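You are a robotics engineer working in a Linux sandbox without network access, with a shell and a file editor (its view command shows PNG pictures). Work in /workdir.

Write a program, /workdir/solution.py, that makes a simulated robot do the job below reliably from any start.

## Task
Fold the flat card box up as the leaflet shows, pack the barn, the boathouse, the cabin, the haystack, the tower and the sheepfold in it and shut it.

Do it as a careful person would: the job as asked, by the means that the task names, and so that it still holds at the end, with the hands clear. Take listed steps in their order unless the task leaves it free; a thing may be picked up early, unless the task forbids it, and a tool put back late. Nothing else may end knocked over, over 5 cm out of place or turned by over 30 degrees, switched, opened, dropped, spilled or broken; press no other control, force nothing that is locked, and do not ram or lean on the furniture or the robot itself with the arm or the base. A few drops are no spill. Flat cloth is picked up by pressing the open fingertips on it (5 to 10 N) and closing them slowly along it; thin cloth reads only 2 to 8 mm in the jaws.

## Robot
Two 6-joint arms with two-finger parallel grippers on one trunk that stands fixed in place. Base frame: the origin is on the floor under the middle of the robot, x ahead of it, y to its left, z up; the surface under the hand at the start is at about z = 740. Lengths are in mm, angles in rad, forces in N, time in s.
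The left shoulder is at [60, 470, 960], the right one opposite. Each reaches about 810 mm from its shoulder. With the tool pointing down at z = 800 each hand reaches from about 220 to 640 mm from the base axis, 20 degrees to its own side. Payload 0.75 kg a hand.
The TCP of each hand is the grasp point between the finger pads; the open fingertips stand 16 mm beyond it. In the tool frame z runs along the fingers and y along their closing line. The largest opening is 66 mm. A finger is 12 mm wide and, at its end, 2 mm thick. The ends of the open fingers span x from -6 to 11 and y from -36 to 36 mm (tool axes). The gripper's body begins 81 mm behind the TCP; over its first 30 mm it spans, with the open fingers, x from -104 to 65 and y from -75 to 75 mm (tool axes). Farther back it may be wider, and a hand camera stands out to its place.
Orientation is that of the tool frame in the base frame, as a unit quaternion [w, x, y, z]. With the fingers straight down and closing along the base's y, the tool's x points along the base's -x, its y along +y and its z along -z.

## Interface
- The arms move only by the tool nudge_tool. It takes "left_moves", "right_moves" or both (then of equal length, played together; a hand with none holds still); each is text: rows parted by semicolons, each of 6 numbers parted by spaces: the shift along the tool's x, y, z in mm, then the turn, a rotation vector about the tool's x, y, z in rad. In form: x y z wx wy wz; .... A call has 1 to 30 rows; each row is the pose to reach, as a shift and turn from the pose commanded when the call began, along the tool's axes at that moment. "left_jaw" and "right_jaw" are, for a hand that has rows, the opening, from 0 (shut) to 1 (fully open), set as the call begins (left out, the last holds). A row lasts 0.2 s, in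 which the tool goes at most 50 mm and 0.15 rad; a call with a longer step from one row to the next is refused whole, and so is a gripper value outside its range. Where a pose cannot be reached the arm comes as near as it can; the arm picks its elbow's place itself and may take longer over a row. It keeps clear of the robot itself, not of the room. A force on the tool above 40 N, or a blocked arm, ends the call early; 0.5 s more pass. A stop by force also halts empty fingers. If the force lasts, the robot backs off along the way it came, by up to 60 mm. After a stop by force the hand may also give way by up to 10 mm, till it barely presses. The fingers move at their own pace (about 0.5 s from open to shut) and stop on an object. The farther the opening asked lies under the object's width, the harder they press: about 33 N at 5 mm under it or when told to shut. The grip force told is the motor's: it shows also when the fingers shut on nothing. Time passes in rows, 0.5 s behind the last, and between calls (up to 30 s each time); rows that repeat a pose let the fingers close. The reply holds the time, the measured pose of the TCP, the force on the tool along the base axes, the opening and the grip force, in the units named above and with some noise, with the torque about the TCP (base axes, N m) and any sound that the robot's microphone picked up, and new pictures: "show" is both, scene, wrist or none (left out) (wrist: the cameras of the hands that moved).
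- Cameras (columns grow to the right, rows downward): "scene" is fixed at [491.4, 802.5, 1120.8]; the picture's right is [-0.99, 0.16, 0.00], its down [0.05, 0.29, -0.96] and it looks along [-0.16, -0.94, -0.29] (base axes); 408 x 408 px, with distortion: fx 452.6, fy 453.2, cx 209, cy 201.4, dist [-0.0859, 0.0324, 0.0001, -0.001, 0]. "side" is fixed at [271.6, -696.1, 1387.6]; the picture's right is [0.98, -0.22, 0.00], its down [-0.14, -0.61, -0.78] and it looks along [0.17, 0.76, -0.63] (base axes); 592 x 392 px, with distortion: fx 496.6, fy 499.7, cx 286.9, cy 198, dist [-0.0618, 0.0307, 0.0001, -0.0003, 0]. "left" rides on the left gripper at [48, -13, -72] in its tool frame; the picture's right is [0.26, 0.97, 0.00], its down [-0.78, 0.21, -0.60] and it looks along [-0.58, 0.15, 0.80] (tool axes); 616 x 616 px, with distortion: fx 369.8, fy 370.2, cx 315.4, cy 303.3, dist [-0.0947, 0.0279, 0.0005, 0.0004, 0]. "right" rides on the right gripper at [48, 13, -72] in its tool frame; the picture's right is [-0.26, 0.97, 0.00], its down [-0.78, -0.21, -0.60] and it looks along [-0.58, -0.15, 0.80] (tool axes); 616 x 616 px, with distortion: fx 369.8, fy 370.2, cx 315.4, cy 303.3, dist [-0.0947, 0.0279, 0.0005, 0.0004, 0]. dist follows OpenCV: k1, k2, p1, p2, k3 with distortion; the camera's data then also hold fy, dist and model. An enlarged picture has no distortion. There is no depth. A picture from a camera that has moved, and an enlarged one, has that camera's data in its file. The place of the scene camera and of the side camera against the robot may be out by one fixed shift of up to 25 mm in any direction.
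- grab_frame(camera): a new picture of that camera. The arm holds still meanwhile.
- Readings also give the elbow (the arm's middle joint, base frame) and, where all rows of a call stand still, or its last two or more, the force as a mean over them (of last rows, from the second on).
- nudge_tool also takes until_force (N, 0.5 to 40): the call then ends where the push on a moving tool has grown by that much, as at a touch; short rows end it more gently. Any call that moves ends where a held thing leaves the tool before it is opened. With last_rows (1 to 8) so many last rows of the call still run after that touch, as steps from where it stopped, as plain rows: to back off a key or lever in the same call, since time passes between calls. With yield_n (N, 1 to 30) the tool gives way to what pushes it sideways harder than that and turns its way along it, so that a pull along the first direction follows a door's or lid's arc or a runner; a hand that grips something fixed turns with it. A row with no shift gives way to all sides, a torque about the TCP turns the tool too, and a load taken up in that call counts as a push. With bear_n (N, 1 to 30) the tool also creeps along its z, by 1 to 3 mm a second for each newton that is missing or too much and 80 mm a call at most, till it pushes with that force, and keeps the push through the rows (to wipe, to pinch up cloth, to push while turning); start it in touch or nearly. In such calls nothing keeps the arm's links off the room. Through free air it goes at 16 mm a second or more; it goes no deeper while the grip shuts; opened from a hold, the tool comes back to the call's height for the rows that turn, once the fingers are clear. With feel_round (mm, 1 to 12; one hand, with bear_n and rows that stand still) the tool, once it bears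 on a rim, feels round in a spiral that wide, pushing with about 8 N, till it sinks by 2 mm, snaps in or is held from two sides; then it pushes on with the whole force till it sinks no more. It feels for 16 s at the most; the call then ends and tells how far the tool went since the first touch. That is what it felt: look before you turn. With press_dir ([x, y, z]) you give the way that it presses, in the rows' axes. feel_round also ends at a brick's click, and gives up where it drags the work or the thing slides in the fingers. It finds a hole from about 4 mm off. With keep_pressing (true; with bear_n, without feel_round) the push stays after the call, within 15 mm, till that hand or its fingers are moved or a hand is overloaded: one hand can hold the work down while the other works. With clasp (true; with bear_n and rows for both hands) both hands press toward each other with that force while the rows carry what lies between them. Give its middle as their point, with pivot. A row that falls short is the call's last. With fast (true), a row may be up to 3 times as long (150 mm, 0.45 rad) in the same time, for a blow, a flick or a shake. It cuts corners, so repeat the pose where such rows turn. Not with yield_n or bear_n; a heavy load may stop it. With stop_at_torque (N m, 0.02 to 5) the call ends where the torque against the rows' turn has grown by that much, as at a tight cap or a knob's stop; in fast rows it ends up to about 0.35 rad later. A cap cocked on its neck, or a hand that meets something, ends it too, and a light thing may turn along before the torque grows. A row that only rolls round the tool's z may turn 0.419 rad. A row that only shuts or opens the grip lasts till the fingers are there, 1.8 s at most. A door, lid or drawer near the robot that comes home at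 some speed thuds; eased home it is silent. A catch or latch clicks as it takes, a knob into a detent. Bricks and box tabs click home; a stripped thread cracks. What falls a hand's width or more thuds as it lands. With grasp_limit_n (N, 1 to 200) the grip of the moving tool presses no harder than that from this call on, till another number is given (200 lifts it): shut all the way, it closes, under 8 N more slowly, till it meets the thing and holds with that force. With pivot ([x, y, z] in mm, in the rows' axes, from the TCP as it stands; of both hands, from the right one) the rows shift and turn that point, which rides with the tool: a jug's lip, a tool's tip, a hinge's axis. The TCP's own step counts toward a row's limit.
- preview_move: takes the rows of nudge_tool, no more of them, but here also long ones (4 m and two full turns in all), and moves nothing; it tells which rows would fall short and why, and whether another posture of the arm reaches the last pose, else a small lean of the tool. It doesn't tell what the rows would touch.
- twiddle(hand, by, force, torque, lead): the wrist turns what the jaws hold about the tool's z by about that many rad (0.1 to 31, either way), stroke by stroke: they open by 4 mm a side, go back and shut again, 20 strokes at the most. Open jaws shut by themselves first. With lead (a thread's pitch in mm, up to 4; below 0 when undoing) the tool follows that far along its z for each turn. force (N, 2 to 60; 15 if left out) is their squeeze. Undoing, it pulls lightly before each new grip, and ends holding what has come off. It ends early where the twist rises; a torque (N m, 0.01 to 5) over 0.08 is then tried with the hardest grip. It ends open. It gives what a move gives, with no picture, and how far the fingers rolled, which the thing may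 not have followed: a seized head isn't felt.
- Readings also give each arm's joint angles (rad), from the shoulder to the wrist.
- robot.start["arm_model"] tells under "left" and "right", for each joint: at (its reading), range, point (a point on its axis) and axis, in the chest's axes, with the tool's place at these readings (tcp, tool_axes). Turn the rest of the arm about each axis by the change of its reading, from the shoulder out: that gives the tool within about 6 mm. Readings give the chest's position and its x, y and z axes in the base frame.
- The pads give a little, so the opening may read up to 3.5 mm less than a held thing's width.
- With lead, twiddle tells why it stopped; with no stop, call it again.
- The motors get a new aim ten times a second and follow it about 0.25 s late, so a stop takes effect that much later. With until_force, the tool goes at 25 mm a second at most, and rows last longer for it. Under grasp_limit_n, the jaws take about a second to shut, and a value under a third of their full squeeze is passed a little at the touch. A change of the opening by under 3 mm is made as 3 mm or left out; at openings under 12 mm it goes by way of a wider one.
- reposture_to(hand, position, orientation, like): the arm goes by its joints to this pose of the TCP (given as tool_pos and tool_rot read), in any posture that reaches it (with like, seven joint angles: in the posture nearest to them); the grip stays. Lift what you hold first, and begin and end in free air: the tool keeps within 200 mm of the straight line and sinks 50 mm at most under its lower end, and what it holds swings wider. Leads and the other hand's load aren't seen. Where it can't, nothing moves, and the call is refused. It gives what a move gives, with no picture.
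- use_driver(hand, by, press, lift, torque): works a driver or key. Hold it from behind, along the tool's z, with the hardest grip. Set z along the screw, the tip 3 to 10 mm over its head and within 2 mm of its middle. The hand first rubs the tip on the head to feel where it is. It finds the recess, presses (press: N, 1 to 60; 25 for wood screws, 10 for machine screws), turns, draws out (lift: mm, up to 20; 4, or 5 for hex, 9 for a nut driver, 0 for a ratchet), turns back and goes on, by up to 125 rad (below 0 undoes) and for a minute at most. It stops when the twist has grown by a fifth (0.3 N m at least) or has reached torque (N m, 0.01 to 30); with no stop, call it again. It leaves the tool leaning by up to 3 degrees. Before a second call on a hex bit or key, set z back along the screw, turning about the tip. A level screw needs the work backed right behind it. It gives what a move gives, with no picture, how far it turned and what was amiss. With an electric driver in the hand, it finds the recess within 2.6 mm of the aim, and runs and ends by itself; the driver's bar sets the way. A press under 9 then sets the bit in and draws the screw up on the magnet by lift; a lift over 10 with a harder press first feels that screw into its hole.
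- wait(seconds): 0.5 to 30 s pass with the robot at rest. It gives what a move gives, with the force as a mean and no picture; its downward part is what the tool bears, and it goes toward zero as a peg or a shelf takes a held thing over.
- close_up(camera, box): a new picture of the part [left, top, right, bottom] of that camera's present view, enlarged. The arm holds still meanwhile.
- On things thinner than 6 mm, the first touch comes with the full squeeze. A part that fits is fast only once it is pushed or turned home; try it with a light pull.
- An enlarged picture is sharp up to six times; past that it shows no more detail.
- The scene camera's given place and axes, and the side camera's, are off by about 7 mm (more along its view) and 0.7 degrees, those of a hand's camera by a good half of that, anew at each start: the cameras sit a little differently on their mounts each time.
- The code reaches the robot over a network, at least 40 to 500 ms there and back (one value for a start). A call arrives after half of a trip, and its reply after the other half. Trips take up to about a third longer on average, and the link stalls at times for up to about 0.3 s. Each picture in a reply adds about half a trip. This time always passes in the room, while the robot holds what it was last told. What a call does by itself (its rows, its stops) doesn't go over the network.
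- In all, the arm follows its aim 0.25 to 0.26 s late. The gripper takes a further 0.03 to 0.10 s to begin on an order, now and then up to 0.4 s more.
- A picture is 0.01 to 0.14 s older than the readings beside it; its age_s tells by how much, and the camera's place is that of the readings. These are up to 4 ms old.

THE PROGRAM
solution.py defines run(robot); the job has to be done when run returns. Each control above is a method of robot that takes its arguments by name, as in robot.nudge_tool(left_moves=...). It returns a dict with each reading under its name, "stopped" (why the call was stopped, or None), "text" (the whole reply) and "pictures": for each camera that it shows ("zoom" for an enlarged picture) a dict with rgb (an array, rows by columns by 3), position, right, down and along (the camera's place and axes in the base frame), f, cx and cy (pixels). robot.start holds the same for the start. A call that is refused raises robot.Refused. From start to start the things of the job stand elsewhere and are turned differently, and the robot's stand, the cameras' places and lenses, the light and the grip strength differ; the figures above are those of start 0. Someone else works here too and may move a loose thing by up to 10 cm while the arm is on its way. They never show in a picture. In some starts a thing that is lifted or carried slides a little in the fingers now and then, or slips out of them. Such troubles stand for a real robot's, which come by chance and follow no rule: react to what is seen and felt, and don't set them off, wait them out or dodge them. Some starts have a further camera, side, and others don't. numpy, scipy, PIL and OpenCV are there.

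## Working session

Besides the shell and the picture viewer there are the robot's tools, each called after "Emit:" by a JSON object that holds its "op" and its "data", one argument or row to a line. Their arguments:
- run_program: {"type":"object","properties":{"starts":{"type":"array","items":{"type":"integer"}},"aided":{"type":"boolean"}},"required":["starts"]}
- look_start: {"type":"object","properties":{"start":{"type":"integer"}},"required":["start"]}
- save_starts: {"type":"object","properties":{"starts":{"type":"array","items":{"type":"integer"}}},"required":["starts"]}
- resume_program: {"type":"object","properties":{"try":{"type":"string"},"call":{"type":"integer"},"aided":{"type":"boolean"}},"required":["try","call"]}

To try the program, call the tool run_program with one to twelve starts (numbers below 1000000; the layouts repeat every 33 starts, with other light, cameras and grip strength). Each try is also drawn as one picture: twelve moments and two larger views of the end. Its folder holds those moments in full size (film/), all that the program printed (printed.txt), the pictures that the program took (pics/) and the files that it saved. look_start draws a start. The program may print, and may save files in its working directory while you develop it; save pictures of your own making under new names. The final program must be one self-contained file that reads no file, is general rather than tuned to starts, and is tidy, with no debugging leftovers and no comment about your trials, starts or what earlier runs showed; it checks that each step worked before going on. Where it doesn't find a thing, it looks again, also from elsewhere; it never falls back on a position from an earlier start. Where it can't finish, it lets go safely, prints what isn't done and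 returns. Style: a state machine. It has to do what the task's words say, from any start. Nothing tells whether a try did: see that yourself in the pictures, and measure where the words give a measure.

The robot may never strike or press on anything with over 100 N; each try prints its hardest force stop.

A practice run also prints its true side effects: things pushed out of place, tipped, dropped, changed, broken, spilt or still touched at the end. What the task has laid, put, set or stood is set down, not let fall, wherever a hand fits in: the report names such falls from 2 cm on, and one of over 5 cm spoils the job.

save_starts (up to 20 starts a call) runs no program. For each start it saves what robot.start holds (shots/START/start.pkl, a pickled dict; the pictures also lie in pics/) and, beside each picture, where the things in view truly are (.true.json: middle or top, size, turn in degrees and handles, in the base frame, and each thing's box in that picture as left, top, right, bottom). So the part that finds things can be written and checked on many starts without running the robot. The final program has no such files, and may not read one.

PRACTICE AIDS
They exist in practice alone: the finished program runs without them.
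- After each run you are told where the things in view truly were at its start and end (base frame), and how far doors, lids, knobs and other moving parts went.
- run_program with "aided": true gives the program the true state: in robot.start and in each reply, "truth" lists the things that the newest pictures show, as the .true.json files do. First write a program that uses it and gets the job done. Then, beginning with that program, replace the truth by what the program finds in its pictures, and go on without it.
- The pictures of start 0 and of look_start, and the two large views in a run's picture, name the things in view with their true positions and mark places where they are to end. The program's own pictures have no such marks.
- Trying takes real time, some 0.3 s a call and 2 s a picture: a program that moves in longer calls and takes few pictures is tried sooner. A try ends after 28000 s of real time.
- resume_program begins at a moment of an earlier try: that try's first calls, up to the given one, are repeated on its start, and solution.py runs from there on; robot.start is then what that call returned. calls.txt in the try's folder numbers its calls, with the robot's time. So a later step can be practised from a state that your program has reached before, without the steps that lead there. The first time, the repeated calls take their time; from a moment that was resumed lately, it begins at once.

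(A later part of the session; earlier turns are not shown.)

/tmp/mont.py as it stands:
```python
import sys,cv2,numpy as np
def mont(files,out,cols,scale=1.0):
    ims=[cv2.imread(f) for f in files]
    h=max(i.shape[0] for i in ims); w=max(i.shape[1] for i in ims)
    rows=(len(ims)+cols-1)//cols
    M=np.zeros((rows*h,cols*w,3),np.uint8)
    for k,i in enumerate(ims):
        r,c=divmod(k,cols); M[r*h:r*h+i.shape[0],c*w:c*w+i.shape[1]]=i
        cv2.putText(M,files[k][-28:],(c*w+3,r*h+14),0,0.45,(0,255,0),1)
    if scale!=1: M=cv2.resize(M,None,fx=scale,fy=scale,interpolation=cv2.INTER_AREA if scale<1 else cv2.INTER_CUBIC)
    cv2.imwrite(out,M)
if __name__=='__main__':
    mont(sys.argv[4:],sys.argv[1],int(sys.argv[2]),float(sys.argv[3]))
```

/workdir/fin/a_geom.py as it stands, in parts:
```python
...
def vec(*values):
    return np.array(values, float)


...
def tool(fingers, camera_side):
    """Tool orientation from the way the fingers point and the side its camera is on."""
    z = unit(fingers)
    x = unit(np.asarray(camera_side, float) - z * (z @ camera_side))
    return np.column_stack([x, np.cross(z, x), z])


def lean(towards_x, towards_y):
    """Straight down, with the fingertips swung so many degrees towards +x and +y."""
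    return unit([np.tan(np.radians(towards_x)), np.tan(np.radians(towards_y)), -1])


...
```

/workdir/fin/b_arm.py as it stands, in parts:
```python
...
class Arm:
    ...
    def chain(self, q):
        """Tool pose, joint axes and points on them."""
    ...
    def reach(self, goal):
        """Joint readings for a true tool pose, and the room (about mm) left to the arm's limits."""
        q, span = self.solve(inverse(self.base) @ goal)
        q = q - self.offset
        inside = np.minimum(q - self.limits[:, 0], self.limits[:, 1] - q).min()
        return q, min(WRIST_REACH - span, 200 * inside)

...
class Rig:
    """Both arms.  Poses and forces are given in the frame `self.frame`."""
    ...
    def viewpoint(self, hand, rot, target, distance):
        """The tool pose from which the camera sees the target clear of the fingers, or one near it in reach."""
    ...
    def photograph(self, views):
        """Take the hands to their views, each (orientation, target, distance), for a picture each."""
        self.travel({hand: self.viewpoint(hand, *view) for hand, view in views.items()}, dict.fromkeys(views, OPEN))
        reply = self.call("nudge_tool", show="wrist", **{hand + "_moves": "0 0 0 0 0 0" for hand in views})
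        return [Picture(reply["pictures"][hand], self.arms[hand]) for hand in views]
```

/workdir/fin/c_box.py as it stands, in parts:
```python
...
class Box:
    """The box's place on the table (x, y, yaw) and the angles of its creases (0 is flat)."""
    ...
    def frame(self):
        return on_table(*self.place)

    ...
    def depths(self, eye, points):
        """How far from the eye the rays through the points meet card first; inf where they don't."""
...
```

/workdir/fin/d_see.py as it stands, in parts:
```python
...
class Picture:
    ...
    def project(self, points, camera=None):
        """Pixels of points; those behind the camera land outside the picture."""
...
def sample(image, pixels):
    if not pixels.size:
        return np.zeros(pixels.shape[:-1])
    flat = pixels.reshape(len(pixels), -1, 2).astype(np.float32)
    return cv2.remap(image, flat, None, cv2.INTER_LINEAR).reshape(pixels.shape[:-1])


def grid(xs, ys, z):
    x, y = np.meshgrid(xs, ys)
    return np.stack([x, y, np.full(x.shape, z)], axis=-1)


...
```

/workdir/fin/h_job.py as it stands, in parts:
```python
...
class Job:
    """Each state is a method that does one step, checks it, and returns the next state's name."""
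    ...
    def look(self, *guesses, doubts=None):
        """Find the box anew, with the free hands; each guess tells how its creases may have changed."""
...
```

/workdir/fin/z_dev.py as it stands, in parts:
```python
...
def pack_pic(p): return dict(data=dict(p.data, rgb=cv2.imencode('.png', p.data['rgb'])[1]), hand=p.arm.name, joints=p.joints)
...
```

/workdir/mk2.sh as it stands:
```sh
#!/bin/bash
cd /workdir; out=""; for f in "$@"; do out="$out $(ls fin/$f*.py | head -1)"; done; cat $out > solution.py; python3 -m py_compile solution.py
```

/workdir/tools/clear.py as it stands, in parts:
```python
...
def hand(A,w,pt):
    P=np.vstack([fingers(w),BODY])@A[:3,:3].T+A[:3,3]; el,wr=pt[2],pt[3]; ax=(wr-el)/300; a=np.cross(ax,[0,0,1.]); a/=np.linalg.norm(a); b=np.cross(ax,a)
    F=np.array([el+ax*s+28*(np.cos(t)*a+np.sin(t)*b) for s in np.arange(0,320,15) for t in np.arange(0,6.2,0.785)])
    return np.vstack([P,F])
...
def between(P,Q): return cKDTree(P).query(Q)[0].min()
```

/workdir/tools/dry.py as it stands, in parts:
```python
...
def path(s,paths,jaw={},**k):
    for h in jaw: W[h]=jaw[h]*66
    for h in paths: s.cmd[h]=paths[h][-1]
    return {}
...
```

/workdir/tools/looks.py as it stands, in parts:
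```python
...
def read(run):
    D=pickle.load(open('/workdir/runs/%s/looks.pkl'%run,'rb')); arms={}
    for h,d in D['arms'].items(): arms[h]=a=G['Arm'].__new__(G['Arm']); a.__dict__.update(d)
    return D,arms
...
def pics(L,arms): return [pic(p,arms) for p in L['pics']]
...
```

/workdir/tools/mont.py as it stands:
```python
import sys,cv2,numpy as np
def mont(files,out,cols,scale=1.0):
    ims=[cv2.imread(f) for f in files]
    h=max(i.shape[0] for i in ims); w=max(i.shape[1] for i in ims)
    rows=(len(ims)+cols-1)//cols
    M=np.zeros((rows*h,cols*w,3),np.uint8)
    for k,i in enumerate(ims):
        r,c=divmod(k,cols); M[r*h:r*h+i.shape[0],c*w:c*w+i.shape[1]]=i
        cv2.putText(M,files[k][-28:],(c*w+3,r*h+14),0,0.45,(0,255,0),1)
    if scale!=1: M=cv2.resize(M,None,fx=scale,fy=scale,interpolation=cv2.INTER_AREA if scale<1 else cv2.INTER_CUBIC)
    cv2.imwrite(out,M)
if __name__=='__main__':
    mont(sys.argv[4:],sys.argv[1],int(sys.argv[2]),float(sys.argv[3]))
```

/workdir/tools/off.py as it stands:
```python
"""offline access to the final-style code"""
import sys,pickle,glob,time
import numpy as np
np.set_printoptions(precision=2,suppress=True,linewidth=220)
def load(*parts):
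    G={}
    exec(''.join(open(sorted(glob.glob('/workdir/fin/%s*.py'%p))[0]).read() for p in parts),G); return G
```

View /workdir/v/a.png

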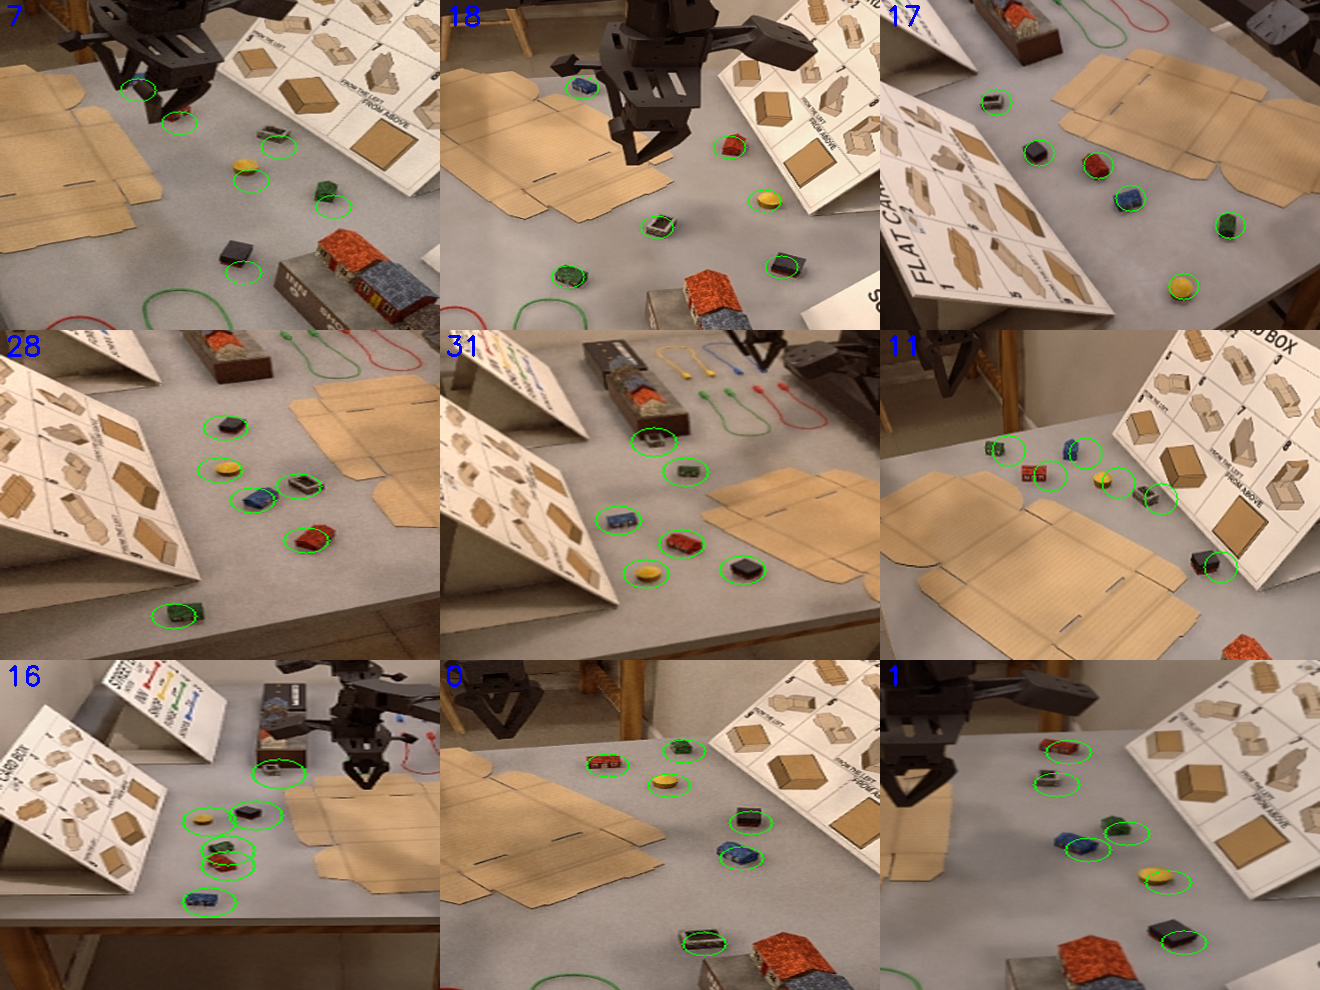

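```bash
cd /workdir && cat > /tmp/cov.py <<'E'
import sys; sys.path.insert(0,'/workdir/tools')
import looks as K, clear, cv2, numpy as np
G=K.G; globals().update({k:v for k,v in G.items() if not k.startswith('__')})
D,arms=K.read('062_start19'); L=D['looks'][1]; P={p.arm.name:p for p in K.pics(L,arms)}; box=Box(*L['box']); box.place=vec(float(sys.argv[1]),-45,0)
rig=Rig.__new__(Rig); rig.arms=arms; rig.frame=box.frame()
VIEWS=[{"left": (tool(lean(22,-12), -X), (190, 170, 0), 360), "right": (tool(lean(22, 12), -X), (190, -130, 0), 360)},
{"left": (tool(lean(0,-10), -X), (90, 260, 0), 340), "right": (tool(lean(0, 8), -X), (60, -200, 0), 360)},
{"left": (tool(lean(0,-15), Y), (230, 180, 0), 320), "right": (tool(lean(0, 12), -X), (0, 0, 0), 300)},
{"left": (tool(lean(0,-12), -X), (0, 0, 0), 320), "right": (tool(lean(12, 15), -Y), (220, -170, 0), 320)},
]
g=grid(np.arange(200,800,3.),np.arange(-450,420,3.),752); ims=[]; LAY=pickle.load(open('/workdir/tools/lay.pkl','rb'))
for V in VIEWS:
    im=np.zeros(g.shape[:2]+(3,),np.uint8); Xs={}
    for h,v in V.items():
        T=rig.frame@rig.viewpoint(h,*v); a=arms[h]; q,room=a.reach(T); cam=T@a.mount; p=P[h]
        vis=(sample(p.clear,p.project(g,cam))>0.5)&np.isinf(box.depths(cam[:3,3],g.reshape(-1,3))).reshape(g.shape[:2]); im[...,0 if h=='left' else 2]=vis*200
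        Xs[h]=clear.hand(T,66,a.chain(q)[2]); print(h,'tcp',T[:3,3].round(),'cam',cam[:3,3].round(),'room %.0f'%room,'low %.0f'%(Xs[h][:,2].min()-740),end=' ')
    print('hands %.0f'%clear.between(*Xs.values()))
    for l in LAY.values():
        for n in 'barn boathouse cabin haystack tower sheepfold'.split(): c=l[n]['centre']; cv2.circle(im,(int((c[0]-200)/3),int((c[1]+450)/3)),1,(0,255,0),-1)
    ims.append(im[::-1])
cv2.imwrite('/workdir/v/a.png',cv2.resize(np.hstack(ims),None,fx=1.3,fy=1.3))
E
sed -i '2a import pickle' /tmp/cov.py; python3 /tmp/cov.py 365
```

```text
left tcp [415. 164. 977.] cam [ 344.  162. 1029.] room 164 low 212 right tcp [ 409. -218.  983.] cam [ 343. -211. 1029.] room 197 low 218 hands 253
left tcp [418. 250. 993.] cam [ 370.  250. 1067.] room 137 low 230 right tcp [ 380. -276. 1021.] cam [ 334. -269. 1088.] room 158 low 260 hands 395
left tcp [578. 231. 959.] cam [ 565.  296. 1018.] room 18 low 201 right tcp [335. -87. 961.] cam [ 289.  -85. 1028.] room 120 low 197 hands 235
left tcp [333.  -4. 972.] cam [ 285.   -1. 1047.] room 48 low 208 right tcp [ 532. -311.  961.] cam [ 505. -371. 1008.] room 119 low 196 hands 188
```

View /workdir/v/a.png

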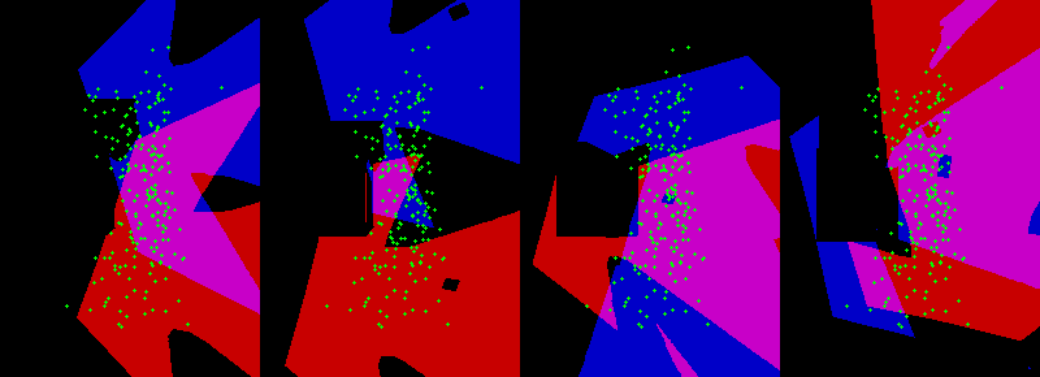

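```bash
cd /workdir && cat > fin/g2.py <<'E'
SEARCH_VIEWS=[{"left": (tool(lean(22,-12), -X), (190, 170, 0), 360), "right": (tool(lean(22, 12), -X), (190, -130, 0), 360)},
{"left": (tool(lean(0,-10), -X), (90, 260, 0), 340), "right": (tool(lean(0, 8), -X), (60, -200, 0), 360)},
{"left": (tool(lean(0,-15), Y), (230, 180, 0), 320), "right": (tool(lean(0, 12), -X), (0, 0, 0), 300)},
{"left": (tool(lean(0,-12), -X), (0, 0, 0), 320), "right": (tool(lean(12, 15), -Y), (220, -170, 0), 320)}]
EXTRA={}
def pack(self):
    P=[p for v in SEARCH_VIEWS for p in self.rig.photograph(v)]
    EXTRA.update(pics=[pack_pic(p) for p in P],truth=dict(TRUTH),box=(self.box.place,self.box.angles))
    self.look()
    return 'shut'
Job.pack=pack
TRIES={'shut':1,'roll_over':1}
E
./mk2.sh a_ b_ c_ d_ e_ h_ z_ g2 && python3 tools/dry2.py 31 2>&1 | cut -c1-150
```

```text
survey      t  17 -jump -13@396 hands 53@396 plate 74@396 q5 52@396 room 9@396 table 216@396
lay_out     t  39 -jump -7@829 hands 88@837 plate 67@831 q5 25@834 room 35@829 street 68@834 table 22@838
measure     t  79 -jump -11@396 hands 64@396 plate 48@396 q5 11@396 room 36@396 street 140@396 table 77@396
left_side   t 140 -jump -10@396 hands 1@885 plate 7@881 q5 32@851 room 33@883 street 316@396 table -20@1240
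right_side  t 162 -jump -11@829 hands 62@396 plate 74@834 q5 27@834 room 91@834 table 18@838
right_side  t 218 -jump -9@847 hands 1@1240 plate 48@852 q5 23@1240 room 7@878 table -6@1240
front_ears  t 239 -jump -11@829 hands 59@396 plate 87@831 q5 26@834 room 91@838 table 24@838
front_ears  t 282 -jump -11@847 hands 76@937 plate 108@1240 q5 29@1240 room 45@935 table 7@1240
front_ears  t 326 -jump -11@847 hands 14@935 plate 14@930 q5 29@1240 room 52@930 street 303@929 table 7@1240
front_ears  t 326 
front_wall  t 372 -jump -15@964 hands 10@974 plate 36@964 q5 24@972 room 79@964 street 78@968 table 2@1240
roll_over   t 427 -jump -11@847 hands 46@994 plate 107@1240 q5 28@1240 room 75@994 street 67@990 table 8@1240
back_ears   t 462 -jump -9@396 hands 17@1037 plate 127@1015 q5 37@1037 room 63@1036 table 64@1036
back_ears   t 491 -jump -9@396 hands 12@1037 plate 17@1036 q5 23@1037 room 107@1039 table 66@1036
back_ears   t 491 
back_wall   t 523 -jump -10@396 hands 44@1076 plate 129@1072 q5 45@1071 room 84@1072 table 35@1071
wings       t 569 -jump -11@1109 hands 91@1109 plate 162@1097 q5 45@1109 room 104@1109 table 40@1105
wings       t 616 -jump -16@1105 hands 90@1109 plate 47@1105 q5 32@1105 room 95@1104 table 71@1105
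wings       t 616 
flap        t 650 -jump -8@1123 hands 79@1123 plate 121@1023 q5 47@1123 room 75@1123 table 60@1023
Traceback (most recent call last):
  File "<string>", line 1467, in run
  File "<string>", line 1482, in pack
  File "<string>", line 1414, in pack_pic
AttributeError: 'int' object has no attribute 'data'
```

Emit:
{"op": "run_program", "data": {
  "starts": [31,28,18,17,7,16],
  "aided": true
}}

```text
start 31: the program ran to its end; ended at 197 s after 80 calls; force stops 0; side effects: post box is still touched; picture: runs/063_start31/film.png
truly, at the start (base frame, mm): flat card box middle [326.0, 25.0, 741.0], turned 21.0 degrees; barn middle [531.0, 36.0, 752.0], turned -59.0 degrees; flat card box inside top [326.0, 27.0, 743.0], turned 21.0 degrees; boathouse middle [588.0, -58.0, 752.0], turned -177.0 degrees; cabin middle [464.0, -194.0, 751.0], turned 154.0 degrees; haystack middle [590.0, 100.0, 752.0], turned 171.0 degrees; tower middle [482.0, 129.0, 751.0], turned 116.0 degrees; sheepfold middle [479.0, -334.0, 748.0], turned 86.0 degrees; flat card box inner wall middle [384.0, -120.0, 741.0], turned to -0.0 degrees (shut 90.0, open 0.0); flat card box wall top middle [374.0, -95.0, 741.0], turned to -0.0 degrees (shut 90.0, open 0.0); flat card box left front ear middle [265.0, -109.0, 741.0], turned to -0.0 degrees (shut 90.0, open 0.0); flat card box front wall middle [363.0, -69.0, 741.0], turned to -0.0 degrees (shut 90.0, open 0.0); flat card box back wall middle [289.0, 120.0, 741.0], turned to -0.0 degrees (shut 90.0, open 0.0); flat card box right back ear middle [388.0, 158.0, 741.0], turned to 0.0 degrees (shut 90.0, open 0.0); flat card box lid middle [254.0, 209.0, 741.0], turned to -0.0 degrees (shut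 90.0, open 0.0); green lead middle [323.0, -408.0, 742.0]
truly, at the end (base frame, mm): flat card box middle [345.0, -27.0, 741.0], turned 3.0 degrees; barn middle [534.0, 36.0, 752.0], turned -64.0 degrees; flat card box inside top [345.0, -25.0, 743.0], turned 3.0 degrees; boathouse middle [588.0, -58.0, 752.0], turned -177.0 degrees; cabin middle [469.0, -212.0, 751.0], turned 173.0 degrees; haystack middle [590.0, 100.0, 752.0], turned 171.0 degrees; tower middle [496.0, 134.0, 751.0], turned 128.0 degrees; sheepfold middle [479.0, -334.0, 748.0], turned 86.0 degrees; flat card box left side middle [265.0, -31.0, 766.0], turned to 93.6 degrees (shut 90.0, open 0.0); flat card box front wall middle [351.0, -128.0, 742.0], turned to 0.0 degrees (shut 90.0, open 0.0); flat card box left front ear middle [251.0, -128.0, 767.0], turned to -41.3 degrees (shut 90.0, open 0.0); flat card box wall top middle [352.0, -156.0, 742.0], turned to 0.2 degrees (shut 90.0, open 0.0); flat card box back wall middle [340.0, 74.0, 741.0], turned to 0.0 degrees (shut 90.0, open 0.0); flat card box right side middle [451.0, -21.0, 742.0], turned to 0.0 degrees (shut 90.0, open 0.0); flat card box left back ear middle [242.0, 61.0, 767.0], turned to -41.3 degrees (shut 90.0, open 0.0); flat card box inner wall middle [354.0, -184.0, 742.0], turned to -0.0 degrees (shut 90.0, open 0.0)
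truly, parts that move: flat card box inner wall turns from 90 (shut) to 0 (open) degrees: -0 at the start, -0 to -0 on the way, -0 at the end; flat card box wall top turns from 90 (shut) to 0 (open) degrees: -0 at the start, -0 to 0.3 on the way, 0.2 at the end; flat card box left front ear turns from 90 (shut) to 0 (open) degrees: -0 at the start, -75.1 to -0 on the way, -41.3 at the end; flat card box front wall turns from 90 (shut) to 0 (open) degrees: -0 at the start, -0 to -0 on the way, 0 at the end; flat card box back wall turns from 90 (shut) to 0 (open) degrees: -0 at the start, -0 to -0 on the way, 0 at the end; flat card box right back ear turns from 90 (shut) to 0 (open) degrees: 0 at the start, 0 to 0 on the way, 0 at the end; flat card box lid turns from 90 (shut) to 0 (open) degrees: -0 at the start, -0 to -0 on the way, 0 at the end; flat card box left back ear turns from 90 (shut) to 0 (open) degrees: 0 at the start, -75 to 0 on the way, -41.3 at the end

start 28: the program ran to its end; ended at 803 s after 314 calls; force stops 0; side effects: none; picture: runs/063_start28/film.png
truly, at the start (base frame, mm): flat card box middle [356.0, -119.0, 741.0], turned -1.0 degrees; barn middle [564.0, 125.0, 752.0], turned -138.0 degrees; flat card box inside top [356.0, -117.0, 743.0], turned -1.0 degrees; boathouse middle [590.0, 21.0, 752.0], turned -141.0 degrees; cabin middle [712.0, 216.0, 751.0], turned -10.0 degrees; haystack middle [604.0, -64.0, 752.0], turned -137.0 degrees; tower middle [569.0, -186.0, 751.0], turned -129.0 degrees; sheepfold middle [534.0, 3.0, 748.0], turned -71.0 degrees; flat card box lid middle [360.0, 78.0, 741.0], turned to 0.0 degrees (shut 90.0, open 0.0); flat card box left lid wing middle [264.0, 83.0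, 741.0], turned to 0.0 degrees (shut 90.0, open 0.0); flat card box lid flap middle [362.0, 170.0, 741.0], turned to 0.0 degrees (shut 90.0, open 0.0); flat card box back wall middle [358.0, -18.0, 741.0], turned to -0.0 degrees (shut 90.0, open 0.0); flat card box right lid wing middle [456.0, 79.0, 741.0], turned to 0.0 degrees (shut 90.0, open 0.0); flat card box left back ear middle [252.0, -16.0, 741.0], turned to 0.0 degrees (shut 90.0, open 0.0); flat card box right back ear middle [464.0, -21.0, 741.0], turned to 0.0 degrees (shut 90.0, open 0.0); flat card box front wall middle [354.0, -220.0, 741.0], turned to -0.0 degrees (shut 90.0, open 0.0)
truly, at the end (base frame, mm): flat card box middle [380.0, -85.0, 741.0], turned 1.0 degrees; barn middle [564.0, 125.0, 752.0], turned -138.0 degrees; flat card box inside top [380.0, -83.0, 743.0], turned 1.0 degrees; boathouse middle [590.0, 21.0, 752.0], turned -141.0 degrees; cabin middle [712.0, 216.0, 751.0], turned -10.0 degrees; haystack middle [604.0, -64.0, 752.0], turned -137.0 degrees; tower middle [569.0, -186.0, 751.0], turned -129.0 degrees; sheepfold middle [534.0, 3.0, 748.0], turned -71.0 degrees; flat card box wall top middle [381.0, -159.0, 790.0], turned to 94.2 degrees (shut 90.0, open 0.0); flat card box lid flap middle [380.0, -151.0, 769.0], turned to 85.3 degrees (shut 90.0, open 0.0); flat card box front wall middle [381.0, -162.0, 766.0], turned to 89.5 degrees (shut 90.0, open 0.0); flat card box left front ear middle [328.0, -159.0, 766.0], turned to 89.6 degrees (shut 90.0, open 0.0); flat card box inner wall middle [380.0, -155.0, 766.0], turned to 86.3 degrees (shut 90.0, open 0.0); flat card box lid middle [380.0, -78.0, 790.0], turned to 93.0 degrees (shut 90.0, open 0.0); flat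 card box right front ear middle [433.0, -158.0, 766.0], turned to 89.6 degrees (shut 90.0, open 0.0); flat card box back wall middle [379.0, -7.0, 766.0], turned to 87.5 degrees (shut 90.0, open 0.0)
truly, parts that move: flat card box lid turns from 90 (shut) to 0 (open) degrees: 0 at the start, -5 to 93.1 on the way, 93 at the end; flat card box left lid wing turns from 90 (shut) to 0 (open) degrees: 0 at the start, -0.1 to 160.4 on the way, 95.1 at the end; flat card box lid flap turns from 90 (shut) to 0 (open) degrees: 0 at the start, -14.2 to 107.7 on the way, 85.3 at the end; flat card box back wall turns from 90 (shut) to 0 (open) degrees: -0 at the start, -0.4 to 90.6 on the way, 87.5 at the end; flat card box right lid wing turns from 90 (shut) to 0 (open) degrees: 0 at the start, 0 to 162.3 on the way, 93 at the end; flat card box left back ear turns from 90 (shut) to 0 (open) degrees: 0 at the start, -71 to 156.9 on the way, 89.4 at the end; flat card box right back ear turns from 90 (shut) to 0 (open) degrees: 0 at the start, -78.2 to 154.9 on the way, 89.4 at the end; flat card box front wall turns from 90 (shut) to 0 (open) degrees: -0 at the start, -0.3 to 90.5 on the way, 89.5 at the end

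start 18: the program ran to its end; ended at 229 s after 91 calls; force stops 0; side effects: post box is still touched; picture: runs/063_start18/film.png
truly, at the start (base frame, mm): flat card box middle [341.0, 11.0, 741.0], turned 32.0 degrees; barn middle [597.0, -26.0, 752.0], turned -116.0 degrees; flat card box inside top [340.0, 12.0, 743.0], turned 32.0 degrees; boathouse middle [420.0, 196.0, 752.0], turned -53.0 degrees; cabin middle [353.0, -287.0, 751.0], turned 142.0 degrees; haystack middle [602.0, -168.0, 752.0], turned -15.0 degrees; tower middle [581.0, -300.0, 751.0], turned -34.0 degrees; sheepfold middle [464.0, -204.0, 748.0], turned 56.0 degrees; green lead middle [323.0, -408.0, 742.0]; flat card box back wall middle [288.0, 97.0, 741.0], turned to -0.0 degrees (shut 90.0, open 0.0); flat card box left side middle [251.0, -45.0, 741.0], turned to -0.0 degrees (shut 90.0, open 0.0); flat card box left back ear middle [198.0, 41.0, 741.0], turned to 0.0 degrees (shut 90.0, open 0.0); flat card box inner wall middle [424.0, -122.0, 741.0], turned to -0.0 degrees (shut 90.0, open 0.0); flat card box left front ear middle [305.0, -132.0, 741.0], turned to -0.0 degrees (shut 90.0, open 0.0); flat card box wall top middle [409.0, -99.0, 741.0], turned to -0.0 degrees (shut 90.0, open 0.0); flat card box right side middle [431.0, 67.0, 741.0], turned to -0.0 degrees (shut 90.0, open 0.0)
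truly, at the end (base frame, mm): flat card box middle [349.0, -27.0, 741.0], turned 3.0 degrees; barn middle [597.0, -26.0, 752.0], turned -116.0 degrees; flat card box inside top [349.0, -25.0, 743.0], turned 3.0 degrees; boathouse middle [504.0, 196.0, 752.0], turned -84.0 degrees; cabin middle [353.0, -287.0, 751.0], turned 142.0 degrees; haystack middle [602.0, -168.0, 752.0], turned -15.0 degrees; tower middle [581.0, -300.0, 751.0], turned -34.0 degrees; sheepfold middle [459.0, -222.0, 748.0], turned 72.0 degrees; flat card box left side middle [269.0, -30.0, 766.0], turned to 93.7 degrees (shut 90.0, open 0.0); flat card box front wall middle [354.0, -128.0, 742.0], turned to 0.0 degrees (shut 90.0, open 0.0); flat card box left front ear middle [255.0, -127.0, 767.0], turned to -40.2 degrees (shut 90.0, open 0.0); flat card box wall top middle [355.0, -156.0, 742.0], turned to 0.3 degrees (shut 90.0, open 0.0); flat card box back wall middle [344.0, 75.0, 741.0], turned to 0.0 degrees (shut 90.0, open 0.0); flat card box right side middle [455.0, -22.0, 742.0], turned to 0.0 degrees (shut 90.0, open 0.0); flat card box left back ear middle [247.0, 63.0, 767.0], turned to -40.2 degrees (shut 90.0, open 0.0); flat card box inner wall middle [356.0, -183.0, 742.0], turned to 0.0 degrees (shut 90.0, open 0.0)
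truly, parts that move: flat card box back wall turns from 90 (shut) to 0 (open) degrees: -0 at the start, -0 to -0 on the way, 0 at the end; flat card box left side turns from 90 (shut) to 0 (open) degrees: -0 at the start, -0 to 159.2 on the way, 93.7 at the end; flat card box left back ear turns from 90 (shut) to 0 (open) degrees: 0 at the start, -73.2 to 0 on the way, -40.2 at the end; flat card box inner wall turns from 90 (shut) to 0 (open) degrees: -0 at the start, -0 to -0 on the way, 0 at the end; flat card box left front ear turns from 90 (shut) to 0 (open) degrees: -0 at the start, -73.2 to -0 on the way, -40.2 at the end; flat card box wall top turns from 90 (shut) to 0 (open) degrees: -0 at the start, -0 to 0.3 on the way, 0.3 at the end; flat card box right side turns from 90 (shut) to 0 (open) degrees: -0 at the start, -0 to -0 on the way, 0 at the end; flat card box lid turns from 90 (shut) to 0 (open) degrees: -0 at the start, -0 to -0 on the way, 0 at the end

start 17: the program ran to its end; ended at 858 s after 336 calls; force stops 0; side effects: none; picture: runs/063_start17/film.png
truly, at the start (base frame, mm): flat card box middle [396.0, -165.0, 741.0], turned 28.0 degrees; barn middle [563.0, -101.0, 752.0], turned -91.0 degrees; flat card box inside top [396.0, -163.0, 743.0], turned 28.0 degrees; boathouse middle [557.0, -19.0, 752.0], turned 169.0 degrees; cabin middle [472.0, 94.0, 751.0], turned -131.0 degrees; haystack middle [578.0, 141.0, 752.0], turned -179.0 degrees; tower middle [623.0, -176.0, 751.0], turned -81.0 degrees; sheepfold middle [632.0, -330.0, 748.0], turned 152.0 degrees; flat card box right lid wing middle [387.0, 57.0, 741.0], turned to 0.0 degrees (shut 90.0, open 0.0); flat card box lid middle [304.0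, 9.0, 741.0], turned to -0.0 degrees (shut 90.0, open 0.0); flat card box lid flap middle [261.0, 90.0, 741.0], turned to 0.0 degrees (shut 90.0, open 0.0); flat card box right back ear middle [443.0, -26.0, 741.0], turned to 0.0 degrees (shut 90.0, open 0.0); flat card box back wall middle [349.0, -75.0, 741.0], turned to -0.0 degrees (shut 90.0, open 0.0); flat card box left lid wing middle [218.0, -33.0, 741.0], turned to 0.0 degrees (shut 90.0, open 0.0); flat card box left side middle [303.0, -215.0, 741.0], turned to -0.0 degrees (shut 90.0, open 0.0); flat card box left back ear middle [256.0, -126.0, 741.0], turned to 0.0 degrees (shut 90.0, open 0.0)
truly, at the end (base frame, mm): flat card box middle [376.0, -108.0, 741.0], turned 22.0 degrees; barn middle [564.0, -100.0, 752.0], turned -89.0 degrees; flat card box inside top [375.0, -107.0, 743.0], turned 22.0 degrees; boathouse middle [557.0, -19.0, 752.0], turned 169.0 degrees; cabin middle [495.0, 100.0, 751.0], turned -115.0 degrees; haystack middle [578.0, 141.0, 752.0], turned -179.0 degrees; tower middle [623.0, -176.0, 751.0], turned -81.0 degrees; sheepfold middle [632.0, -330.0, 748.0], turned 152.0 degrees; flat card box lid flap middle [292.0, 104.0, 876.0], turned to 58.9 degrees (shut 90.0, open 0.0); flat card box left lid wing middle [244.0, 16.0, 831.0], turned to 90.3 degrees (shut 90.0, open 0.0); flat card box lid middle [312.0, 53.0, 814.0], turned to -0.8 degrees (shut 90.0, open 0.0); flat card box right lid wing middle [387.0, 73.0, 831.0], turned to 89.1 degrees (shut 90.0, open 0.0); flat card box left side middle [300.0, -138.0, 766.0], turned to 90.0 degrees (shut 90.0, open 0.0); flat card box wall top middle [403.0, -177.0, 790.0], turned to 92.7 degrees (shut 90.0, open 0.0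); flat card box left front ear middle [354.0, -196.0, 766.0], turned to 89.6 degrees (shut 90.0, open 0.0); flat card box left back ear middle [299.0, -61.0, 766.0], turned to 92.4 degrees (shut 90.0, open 0.0)
truly, parts that move: flat card box right lid wing turns from 90 (shut) to 0 (open) degrees: 0 at the start, 0 to 158.3 on the way, 89.1 at the end; flat card box lid turns from 90 (shut) to 0 (open) degrees: -0 at the start, -4.3 to 4.9 on the way, -0.8 at the end; flat card box lid flap turns from 90 (shut) to 0 (open) degrees: 0 at the start, -14.2 to 107.1 on the way, 58.9 at the end; flat card box right back ear turns from 90 (shut) to 0 (open) degrees: 0 at the start, -78.9 to 154.9 on the way, 90.5 at the end; flat card box back wall turns from 90 (shut) to 0 (open) degrees: -0 at the start, -0.6 to 77.1 on the way, 54.3 at the end; flat card box left lid wing turns from 90 (shut) to 0 (open) degrees: 0 at the start, -0.2 to 159.6 on the way, 90.3 at the end; flat card box left side turns from 90 (shut) to 0 (open) degrees: -0 at the start, -0 to 159.7 on the way, 90 at the end; flat card box left back ear turns from 90 (shut) to 0 (open) degrees: 0 at the start, -74.8 to 157.7 on the way, 92.4 at the end

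start 7: the program ran to its end; ended at 846 s after 328 calls; force stops 0; side effects: none; picture: runs/063_start7/film.png
truly, at the start (base frame, mm): flat card box middle [285.0, -17.0, 741.0], turned -5.0 degrees; barn middle [497.0, 32.0, 752.0], turned 27.0 degrees; flat card box inside top [285.0, -16.0, 743.0], turned -5.0 degrees; boathouse middle [493.0, 155.0, 752.0], turned 167.0 degrees; cabin middle [557.0, -229.0, 751.0], turned 50.0 degrees; haystack middle [506.0, -140.0, 752.0], turned -98.0 degrees; tower middle [409.0, -296.0, 751.0], turned 42.0 degrees; sheepfold middle [580.0, -77.0, 748.0], turned -57.0 degrees; flat card box right front ear middle [381.0, -129.0, 741.0], turned to -0.0 degrees (shut 90.0, open 0.0); flat card box inner wall middle [270.0, -173.0, 741.0], turned to -0.0 degrees (shut 90.0, open 0.0); flat card box wall top middle [273.0, -146.0, 741.0], turned to -0.0 degrees (shut 90.0, open 0.0); flat card box front wall middle [275.0, -118.0, 741.0], turned to -0.0 degrees (shut 90.0, open 0.0); flat card box back wall middle [294.0, 84.0, 741.0], turned to -0.0 degrees (shut 90.0, open 0.0); flat card box right back ear middle [400.0, 73.0, 741.0], turned to 0.0 degrees (shut 90.0, open 0.0); flat card box lid middle [303.0, 179.0, 741.0], turned to -0.0 degrees (shut 90.0, open 0.0); flat card box right lid wing middle [399.0, 173.0, 741.0], turned to 0.0 degrees (shut 90.0, open 0.0)
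truly, at the end (base frame, mm): flat card box middle [380.0, -51.0, 742.0], turned -2.0 degrees; barn middle [530.0, 31.0, 752.0], turned 11.0 degrees; flat card box inside top [380.0, -50.0, 743.0], turned -2.0 degrees; boathouse middle [513.0, 152.0, 752.0], turned 173.0 degrees; cabin middle [557.0, -229.0, 751.0], turned 50.0 degrees; haystack middle [524.0, -147.0, 752.0], turned -99.0 degrees; tower middle [409.0, -296.0, 751.0], turned 42.0 degrees; sheepfold middle [580.0, -77.0, 748.0], turned -57.0 degrees; flat card box wall top middle [377.0, -125.0, 790.0], turned to 90.9 degrees (shut 90.0, open 0.0); flat card box front wall middle [377.0, -128.0, 766.0], turned to 89.4 degrees (shut 90.0, open 0.0); flat card box inner wall middle [377.0, -121.0, 766.0], turned to 88.4 degrees (shut 90.0, open 0.0); flat card box lid flap middle [378.0, -116.0, 767.0], turned to 85.8 degrees (shut 90.0, open 0.0); flat card box left front ear middle [325.0, -123.0, 766.0], turned to 89.6 degrees (shut 90.0, open 0.0); flat card box lid middle [381.0, -44.0, 789.0], turned to 93.9 degrees (shut 90.0, open 0.0); flat card box right front ear middle [429.0, -127.0, 766.0], turned to 89.6 degrees (shut 90.0, open 0.0); flat card box back wall middle [383.0, 26.0, 766.0], turned to 87.7 degrees (shut 90.0, open 0.0)
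truly, parts that move: flat card box right front ear turns from 90 (shut) to 0 (open) degrees: -0 at the start, -78.9 to 146.2 on the way, 89.6 at the end; flat card box inner wall turns from 90 (shut) to 0 (open) degrees: -0 at the start, -0 to 109.2 on the way, 88.4 at the end; flat card box wall top turns from 90 (shut) to 0 (open) degrees: -0 at the start, -0 to 98.3 on the way, 90.9 at the end; flat card box front wall turns from 90 (shut) to 0 (open) degrees: -0 at the start, -0.3 to 90.6 on the way, 89.4 at the end; flat card box back wall turns from 90 (shut) to 0 (open) degrees: -0 at the start, -1 to 90.6 on the way, 87.7 at the end; flat card box right back ear turns from 90 (shut) to 0 (open) degrees: 0 at the start, -78.9 to 152.3 on the way, 89.5 at the end; flat card box lid turns from 90 (shut) to 0 (open) degrees: -0 at the start, -3.8 to 93.9 on the way, 93.9 at the end; flat card box right lid wing turns from 90 (shut) to 0 (open) degrees: 0 at the start, 0 to 157.9 on the way, 93.3 at the end

start 16: the program ran to its end; ended at 777 s after 302 calls; force stops 0; side effects: post box front is still touched; post box inner is still touched; picture: runs/063_start16/film.png
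truly, at the start (base frame, mm): flat card box middle [313.0, -130.0, 741.0], turned 6.0 degrees; barn middle [528.0, 86.0, 752.0], turned -60.0 degrees; flat card box inside top [313.0, -128.0, 743.0], turned 6.0 degrees; boathouse middle [544.0, 207.0, 752.0], turned 174.0 degrees; cabin middle [532.0, 27.0, 751.0], turned 37.0 degrees; haystack middle [564.0, -88.0, 752.0], turned -17.0 degrees; tower middle [502.0, -115.0, 751.0], turned -40.0 degrees; sheepfold middle [474.0, -328.0, 748.0], turned 100.0 degrees; flat card box right lid wing middle [386.0, 80.0, 741.0], turned to 0.0 degrees (shut 90.0, open 0.0); flat card box lid middle [291.0, 66.0, 741.0], turned to 0.0 degrees (shut 90.0, open 0.0); flat card box right back ear middle [407.0, -18.0, 741.0], turned to 0.0 degrees (shut 90.0, open 0.0); flat card box back wall middle [302.0, -29.0, 741.0], turned to -0.0 degrees (shut 90.0, open 0.0); flat card box front wall middle [324.0, -230.0, 741.0], turned to -0.0 degrees (shut 90.0, open 0.0); flat card box wall top middle [327.0, -258.0, 741.0], turned to -0.0 degrees (shut 90.0, open 0.0); flat card box inner wall middle [330.0, -285.0, 741.0], turned to 0.0 degrees (shut 90.0, open 0.0); flat card box lid flap middle [281.0, 157.0, 741.0], turned to 0.0 degrees (shut 90.0, open 0.0)
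truly, at the end (base frame, mm): flat card box middle [379.0, -73.0, 741.0], turned -2.0 degrees; barn middle [528.0, 86.0, 752.0], turned -60.0 degrees; flat card box inside top [379.0, -72.0, 743.0], turned -2.0 degrees; boathouse middle [544.0, 207.0, 752.0], turned 174.0 degrees; cabin middle [532.0, 27.0, 751.0], turned 37.0 degrees; haystack middle [564.0, -88.0, 752.0], turned -17.0 degrees; tower middle [536.0, -111.0, 751.0], turned -73.0 degrees; sheepfold middle [474.0, -328.0, 748.0], turned 100.0 degrees; flat card box front wall middle [377.0, -150.0, 766.0], turned to 90.0 degrees (shut 90.0, open 0.0); flat card box inner wall middle [377.0, -143.0, 766.0], turned to 86.2 degrees (shut 90.0, open 0.0); flat card box wall top middle [377.0, -146.0, 790.0], turned to 94.4 degrees (shut 90.0, open 0.0); flat card box right front ear middle [430.0, -148.0, 766.0], turned to 89.6 degrees (shut 90.0, open 0.0); flat card box left front ear middle [325.0, -145.0, 766.0], turned to 89.6 degrees (shut 90.0, open 0.0); flat card box right side middle [461.0, -75.0, 766.0], turned to 90.0 degrees (shut 90.0, open 0.0); flat card box left side middle [298.0, -71.0, 766.0], turned to 90.1 degrees (shut 90.0, open 0.0); flat card box left lid wing middle [309.0, 85.0, 838.0], turned to 96.2 degrees (shut 90.0, open 0.0)
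truly, parts that move: flat card box right lid wing turns from 90 (shut) to 0 (open) degrees: 0 at the start, -0.2 to 162.8 on the way, 162.8 at the end; flat card box lid turns from 90 (shut) to 0 (open) degrees: 0 at the start, -3.9 to 6.7 on the way, 2.1 at the end; flat card box right back ear turns from 90 (shut) to 0 (open) degrees: 0 at the start, -78.9 to 153.1 on the way, 89.9 at the end; flat card box back wall turns from 90 (shut) to 0 (open) degrees: -0 at the start, -0.9 to 2.8 on the way, -0 at the end; flat card box front wall turns from 90 (shut) to 0 (open) degrees: -0 at the start, -0.4 to 90.6 on the way, 90 at the end; flat card box wall top turns from 90 (shut) to 0 (open) degrees: -0 at the start, -0 to 98.3 on the way, 94.4 at the end; flat card box inner wall turns from 90 (shut) to 0 (open) degrees: 0 at the start, 0 to 108.8 on the way, 86.2 at the end; flat card box lid flap turns from 90 (shut) to 0 (open) degrees: 0 at the start, -11.4 to 2.2 on the way, -1 at the end
```

```bash
cd /workdir; for s in 31 18; do echo "== $s"; tail -14 runs/063_start$s/o.txt | cut -c1-160; done; for s in 17 16; do echo "== $s"; grep -v "^  q 0.[89]" runs/063_start$s/o.txt | tail -32 | cut -c1-170; done
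```

```text
== 31
e "solution.py", line 878, in fold_side
    rig.travel({"right": at(59 * out + 110 * Z)}, {"right": OPEN})
    ~~~~~~~~~~^^^^^^^^^^^^^^^^^^^^^^^^^^^^^^^^^^^^^^^^^^^^^^^^^^^^
  File "solution.py", line 380, in travel
    if self.move_both(ways, jaws, step=44, swing=0.14):
       ~~~~~~~~~~~~~~^^^^^^^^^^^^^^^^^^^^^^^^^^^^^^^^^
  File "solution.py", line 337, in move_both
    commands = {hand: self.arms[hand].commands(goals[hand], pushes[hand], frozen) for hand in ways}
                      ~~~~~~~~~~~~~~~~~~~~~~~~^^^^^^^^^^^^^^^^^^^^^^^^^^^^^^^^^^^
  File "solution.py", line 232, in commands
    raise Trouble(f"the {self.name} arm cannot reach")
<run_path>.Trouble: the right arm cannot reach

end c80 t196 cpu 6
== 18
e "solution.py", line 878, in fold_side
    rig.travel({"right": at(59 * out + 110 * Z)}, {"right": OPEN})
    ~~~~~~~~~~^^^^^^^^^^^^^^^^^^^^^^^^^^^^^^^^^^^^^^^^^^^^^^^^^^^^
  File "solution.py", line 380, in travel
    if self.move_both(ways, jaws, step=44, swing=0.14):
       ~~~~~~~~~~~~~~^^^^^^^^^^^^^^^^^^^^^^^^^^^^^^^^^
  File "solution.py", line 337, in move_both
    commands = {hand: self.arms[hand].commands(goals[hand], pushes[hand], frozen) for hand in ways}
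                      ~~~~~~~~~~~~~~~~~~~~~~~~^^^^^^^^^^^^^^^^^^^^^^^^^^^^^^^^^^^
  File "solution.py", line 232, in commands
    raise Trouble(f"the {self.name} arm cannot reach")
<run_path>.Trouble: the right arm cannot reach

end c91 t228 cpu 6
== 17
back_ears3 c226 t592
  box [379.1 -71.5   1.7] [ 0.4 -0.1  0.6] RS 91= LS 91= RFE 82/90 LFE 82/90 RBE 90= LBE 92 FW 91= WT 95= IW 86=
back_wall1 c226 t592
  box [380.3 -72.2   1.1] [ 0.5  1.2 -0. ] RS 91= LS 91= RFE 82/90 LFE 82/90 RBE 88/91 LBE 89 FW 91= WT 95= IW 86= BW 41 lid 1
wings1 c239 t627
  STOP c251 row 3 (left hand): the held thing left the t 1107
  box [377.7 -70.9   2.9] [-0.1  0.5 -0.2] RS 91= LS 90= RFE 80/90 LFE 82/90 RBE 88/91 LBE 89 FW 91= WT 95= IW 86= BW 41 lid 1 RW 90
wings2 c261 t682
  STOP c273 row 4 (left hand): the held thing left the t 1107
  box [381.  -70.6   1. ] [ 0.2  0.8 -0.1] RS 91= LS 90= RFE 80/90 LFE 81/90 RBE 88 LBE 89 FW 91= WT 96/94 IW 85= BW 42 lid 1 RW 91 LW 90=
wings3 c283 t737
  box [381.  -70.6   1. ] [ 0.2  0.8 -0.1] RS 91= LS 90= RFE 80/90 LFE 81/90 RBE 88 LBE 89 FW 91= WT 96/94 IW 85= BW 42 lid 1 RW 91 LW 90=
flap1 c283 t737
  box [380.5 -69.8   0.8] [-0.3  0.5 -0.3] RS 90= LS 91= RFE 83/90 LFE 84/90 RBE 88 LBE 90 FW 90= WT 95/93 IW 85= BW 41 lid 1= RW 90= LW 91= F 59=
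pack1 c302 t776
  box [380.9 -69.5   0.8] [ 0.1  0.9 -0.3] RS 90= LS 91= RFE 86/90 LFE 86/90 RBE 89 LBE 90/93 FW 90= WT 95/93 IW 85= BW 41= lid 1= RW 90= LW 90= F 59=
shut1 c314 t799
  not found
  not found
Traceback (most recent call last):
  File "solution.py", line 1467, in run
    state = getattr(job, state)()
  File "solution.py", line 1390, in shut
    self.look({"back wall": 89, "lid": 91, "lid flap": 88}, {"back wall": 86, "lid": 55}, {"back wall": 52, "lid": 55},
    ~~~~~~~~~^^^^^^^^^^^^^^^^^^^^^^^^^^^^^^^^^^^^^^^^^^^^^^^^^^^^^^^^^^^^^^^^^^^^^^^^^^^^^^^^^^^^^^^^^^^^^^^^^^^^^^^^^^
  File "solution.py", line 1247, in look
    raise Trouble("the box is not to be seen")
<run_path>.Trouble: the box is not to be seen

end c336 t857 cpu 28
== 16
  box [377.9 -68.9   1.1] [0.1 0.1 0.2] RS 86 LS 94/88 RFE 85= LFE 86= RBE -43 LBE -41=
front_ears4 c143 t376
  box [377.9 -68.9   1.1] [0.1 0.1 0.2] RS 86 LS 94/88 RFE 85= LFE 86= RBE -43 LBE -41=
front_wall1 c143 t376
  box [378.7 -67.5   1.7] [-0.1  0.4  0.8] RS 87 LS 94/88 RFE 85= LFE 83/86 RBE -44 LBE -42= FW 53/50 WT 25/30 IW 3=
roll_over1 c163 t427
  STOP c173 row 7 (right hand): the held thing left the  994
  c179 heard: click, click
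  box [378.6 -67.7   1.6] [-0.2  0.2  0.6] RS 90 LS 91= RFE 84/90 LFE 85/90 RBE -44 LBE -41= FW 90= WT 95= IW 85=
back_ears1 c189 t488
  box [378.7 -68.    1.6] [-0.   0.9  0.7] RS 91= LS 91= RFE 84/90 LFE 81/90 RBE 90= LBE -42 FW 91= WT 95= IW 86=
back_ears2 c203 t526
  box [378.4 -68.5   1.7] [0.6 0.4 0.7] RS 91= LS 91= RFE 84/90 LFE 81/90 RBE 90= LBE 93 FW 91= WT 95= IW 85=
back_ears3 c213 t557
  box [378.4 -68.5   1.7] [0.6 0.4 0.7] RS 91= LS 91= RFE 84/90 LFE 81/90 RBE 90= LBE 93 FW 91= WT 95= IW 85=
back_wall1 c213 t557
  box [377.9 -71.2   1.6] [1.1 0.7 0.6] RS 91= LS 91= RFE 84/90 LFE 82/90 RBE 87/90 LBE 90 FW 91= WT 95= IW 85= BW 41 lid 2
wings1 c226 t592
  STOP c238 row 4 (left hand): the held thing left the t 1107
  box [371.2 -68.9   5.9] [0.4 0.  0.9] RS 91= LS 90= RFE 84/90 LFE 81/90 RBE 88/90 LBE 90 FW 91= WT 96= IW 85= BW 41 lid 1 RW 89
wings2 c248 t647
  STOP c253 row 3 (left hand): the held thing left the t 1107
  box [371.7 -68.9   5.5] [1.  0.  0.6] RS 92/90 LS 91= RFE 84/90 LFE 81/90 RBE 88/90 LBE 89 FW 91= WT 96/94 IW 84/86 BW 40 lid 2 RW 96
wings3 c263 t683
  STOP c275 row 4 (left hand): the held thing left the t 1107
  box [383.4 -69.9  -1.8] [ 0.6 -0.   0.2] RS 92/90 LS 90= RFE 84/90 LFE 82/90 RBE 87/90 LBE 89 FW 91= WT 97/94 IW 84/86 BW 40 lid 3 RW 96 LW 83=
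wings4 c285 t738
  STOP c290 row 4 (left hand): the held thing left the t 1107
  STOP c293 row 3 (left hand): the held thing left the t 1107
  box [382.8 -70.   -1.2] [ 1.  -0.1  0.8] RS 91= LS 91= RFE 83/90 LFE 81/90 RBE 86 LBE 90 FW 91= WT 97/94 IW 83/86 BW 40 lid 3 RW 96 LW 96=
GIVE UP wings
end c302 t776 cpu 18
```

```bash
cd /workdir && ls runs/063_start17/film; sed -n '314,330p' runs/063_start17/calls.txt | cut -c1-150; python3 tools/mont.py v/a.png 3 0.6 $(ls runs/063_start17/film/*.png | tail -4) $(ls runs/063_start17/pics/*.png | tail -4 | head -2)
```

```text
00_0s.png
01_33s.png
02_77s.png
03_113s.png
04_142s.png
05_212s.png
06_263s.png
07_371s.png
08_459s.png
09_574s.png
10_794s.png
11_858s.png
314 799.5 s nudge_tool
315 803.3 s nudge_tool
316 805.1 s nudge_tool
317 806.2 s nudge_tool
318 808.5 s nudge_tool
319 810.7 s nudge_tool
320 817.5 s nudge_tool
321 818.5 s nudge_tool
322 820.5 s nudge_tool
323 824.0 s nudge_tool
324 826.7 s nudge_tool
325 830.1 s nudge_tool
326 833.1 s nudge_tool
327 835.7 s nudge_tool
328 839.5 s nudge_tool
329 842.7 s nudge_tool
330 845.9 s nudge_tool
```

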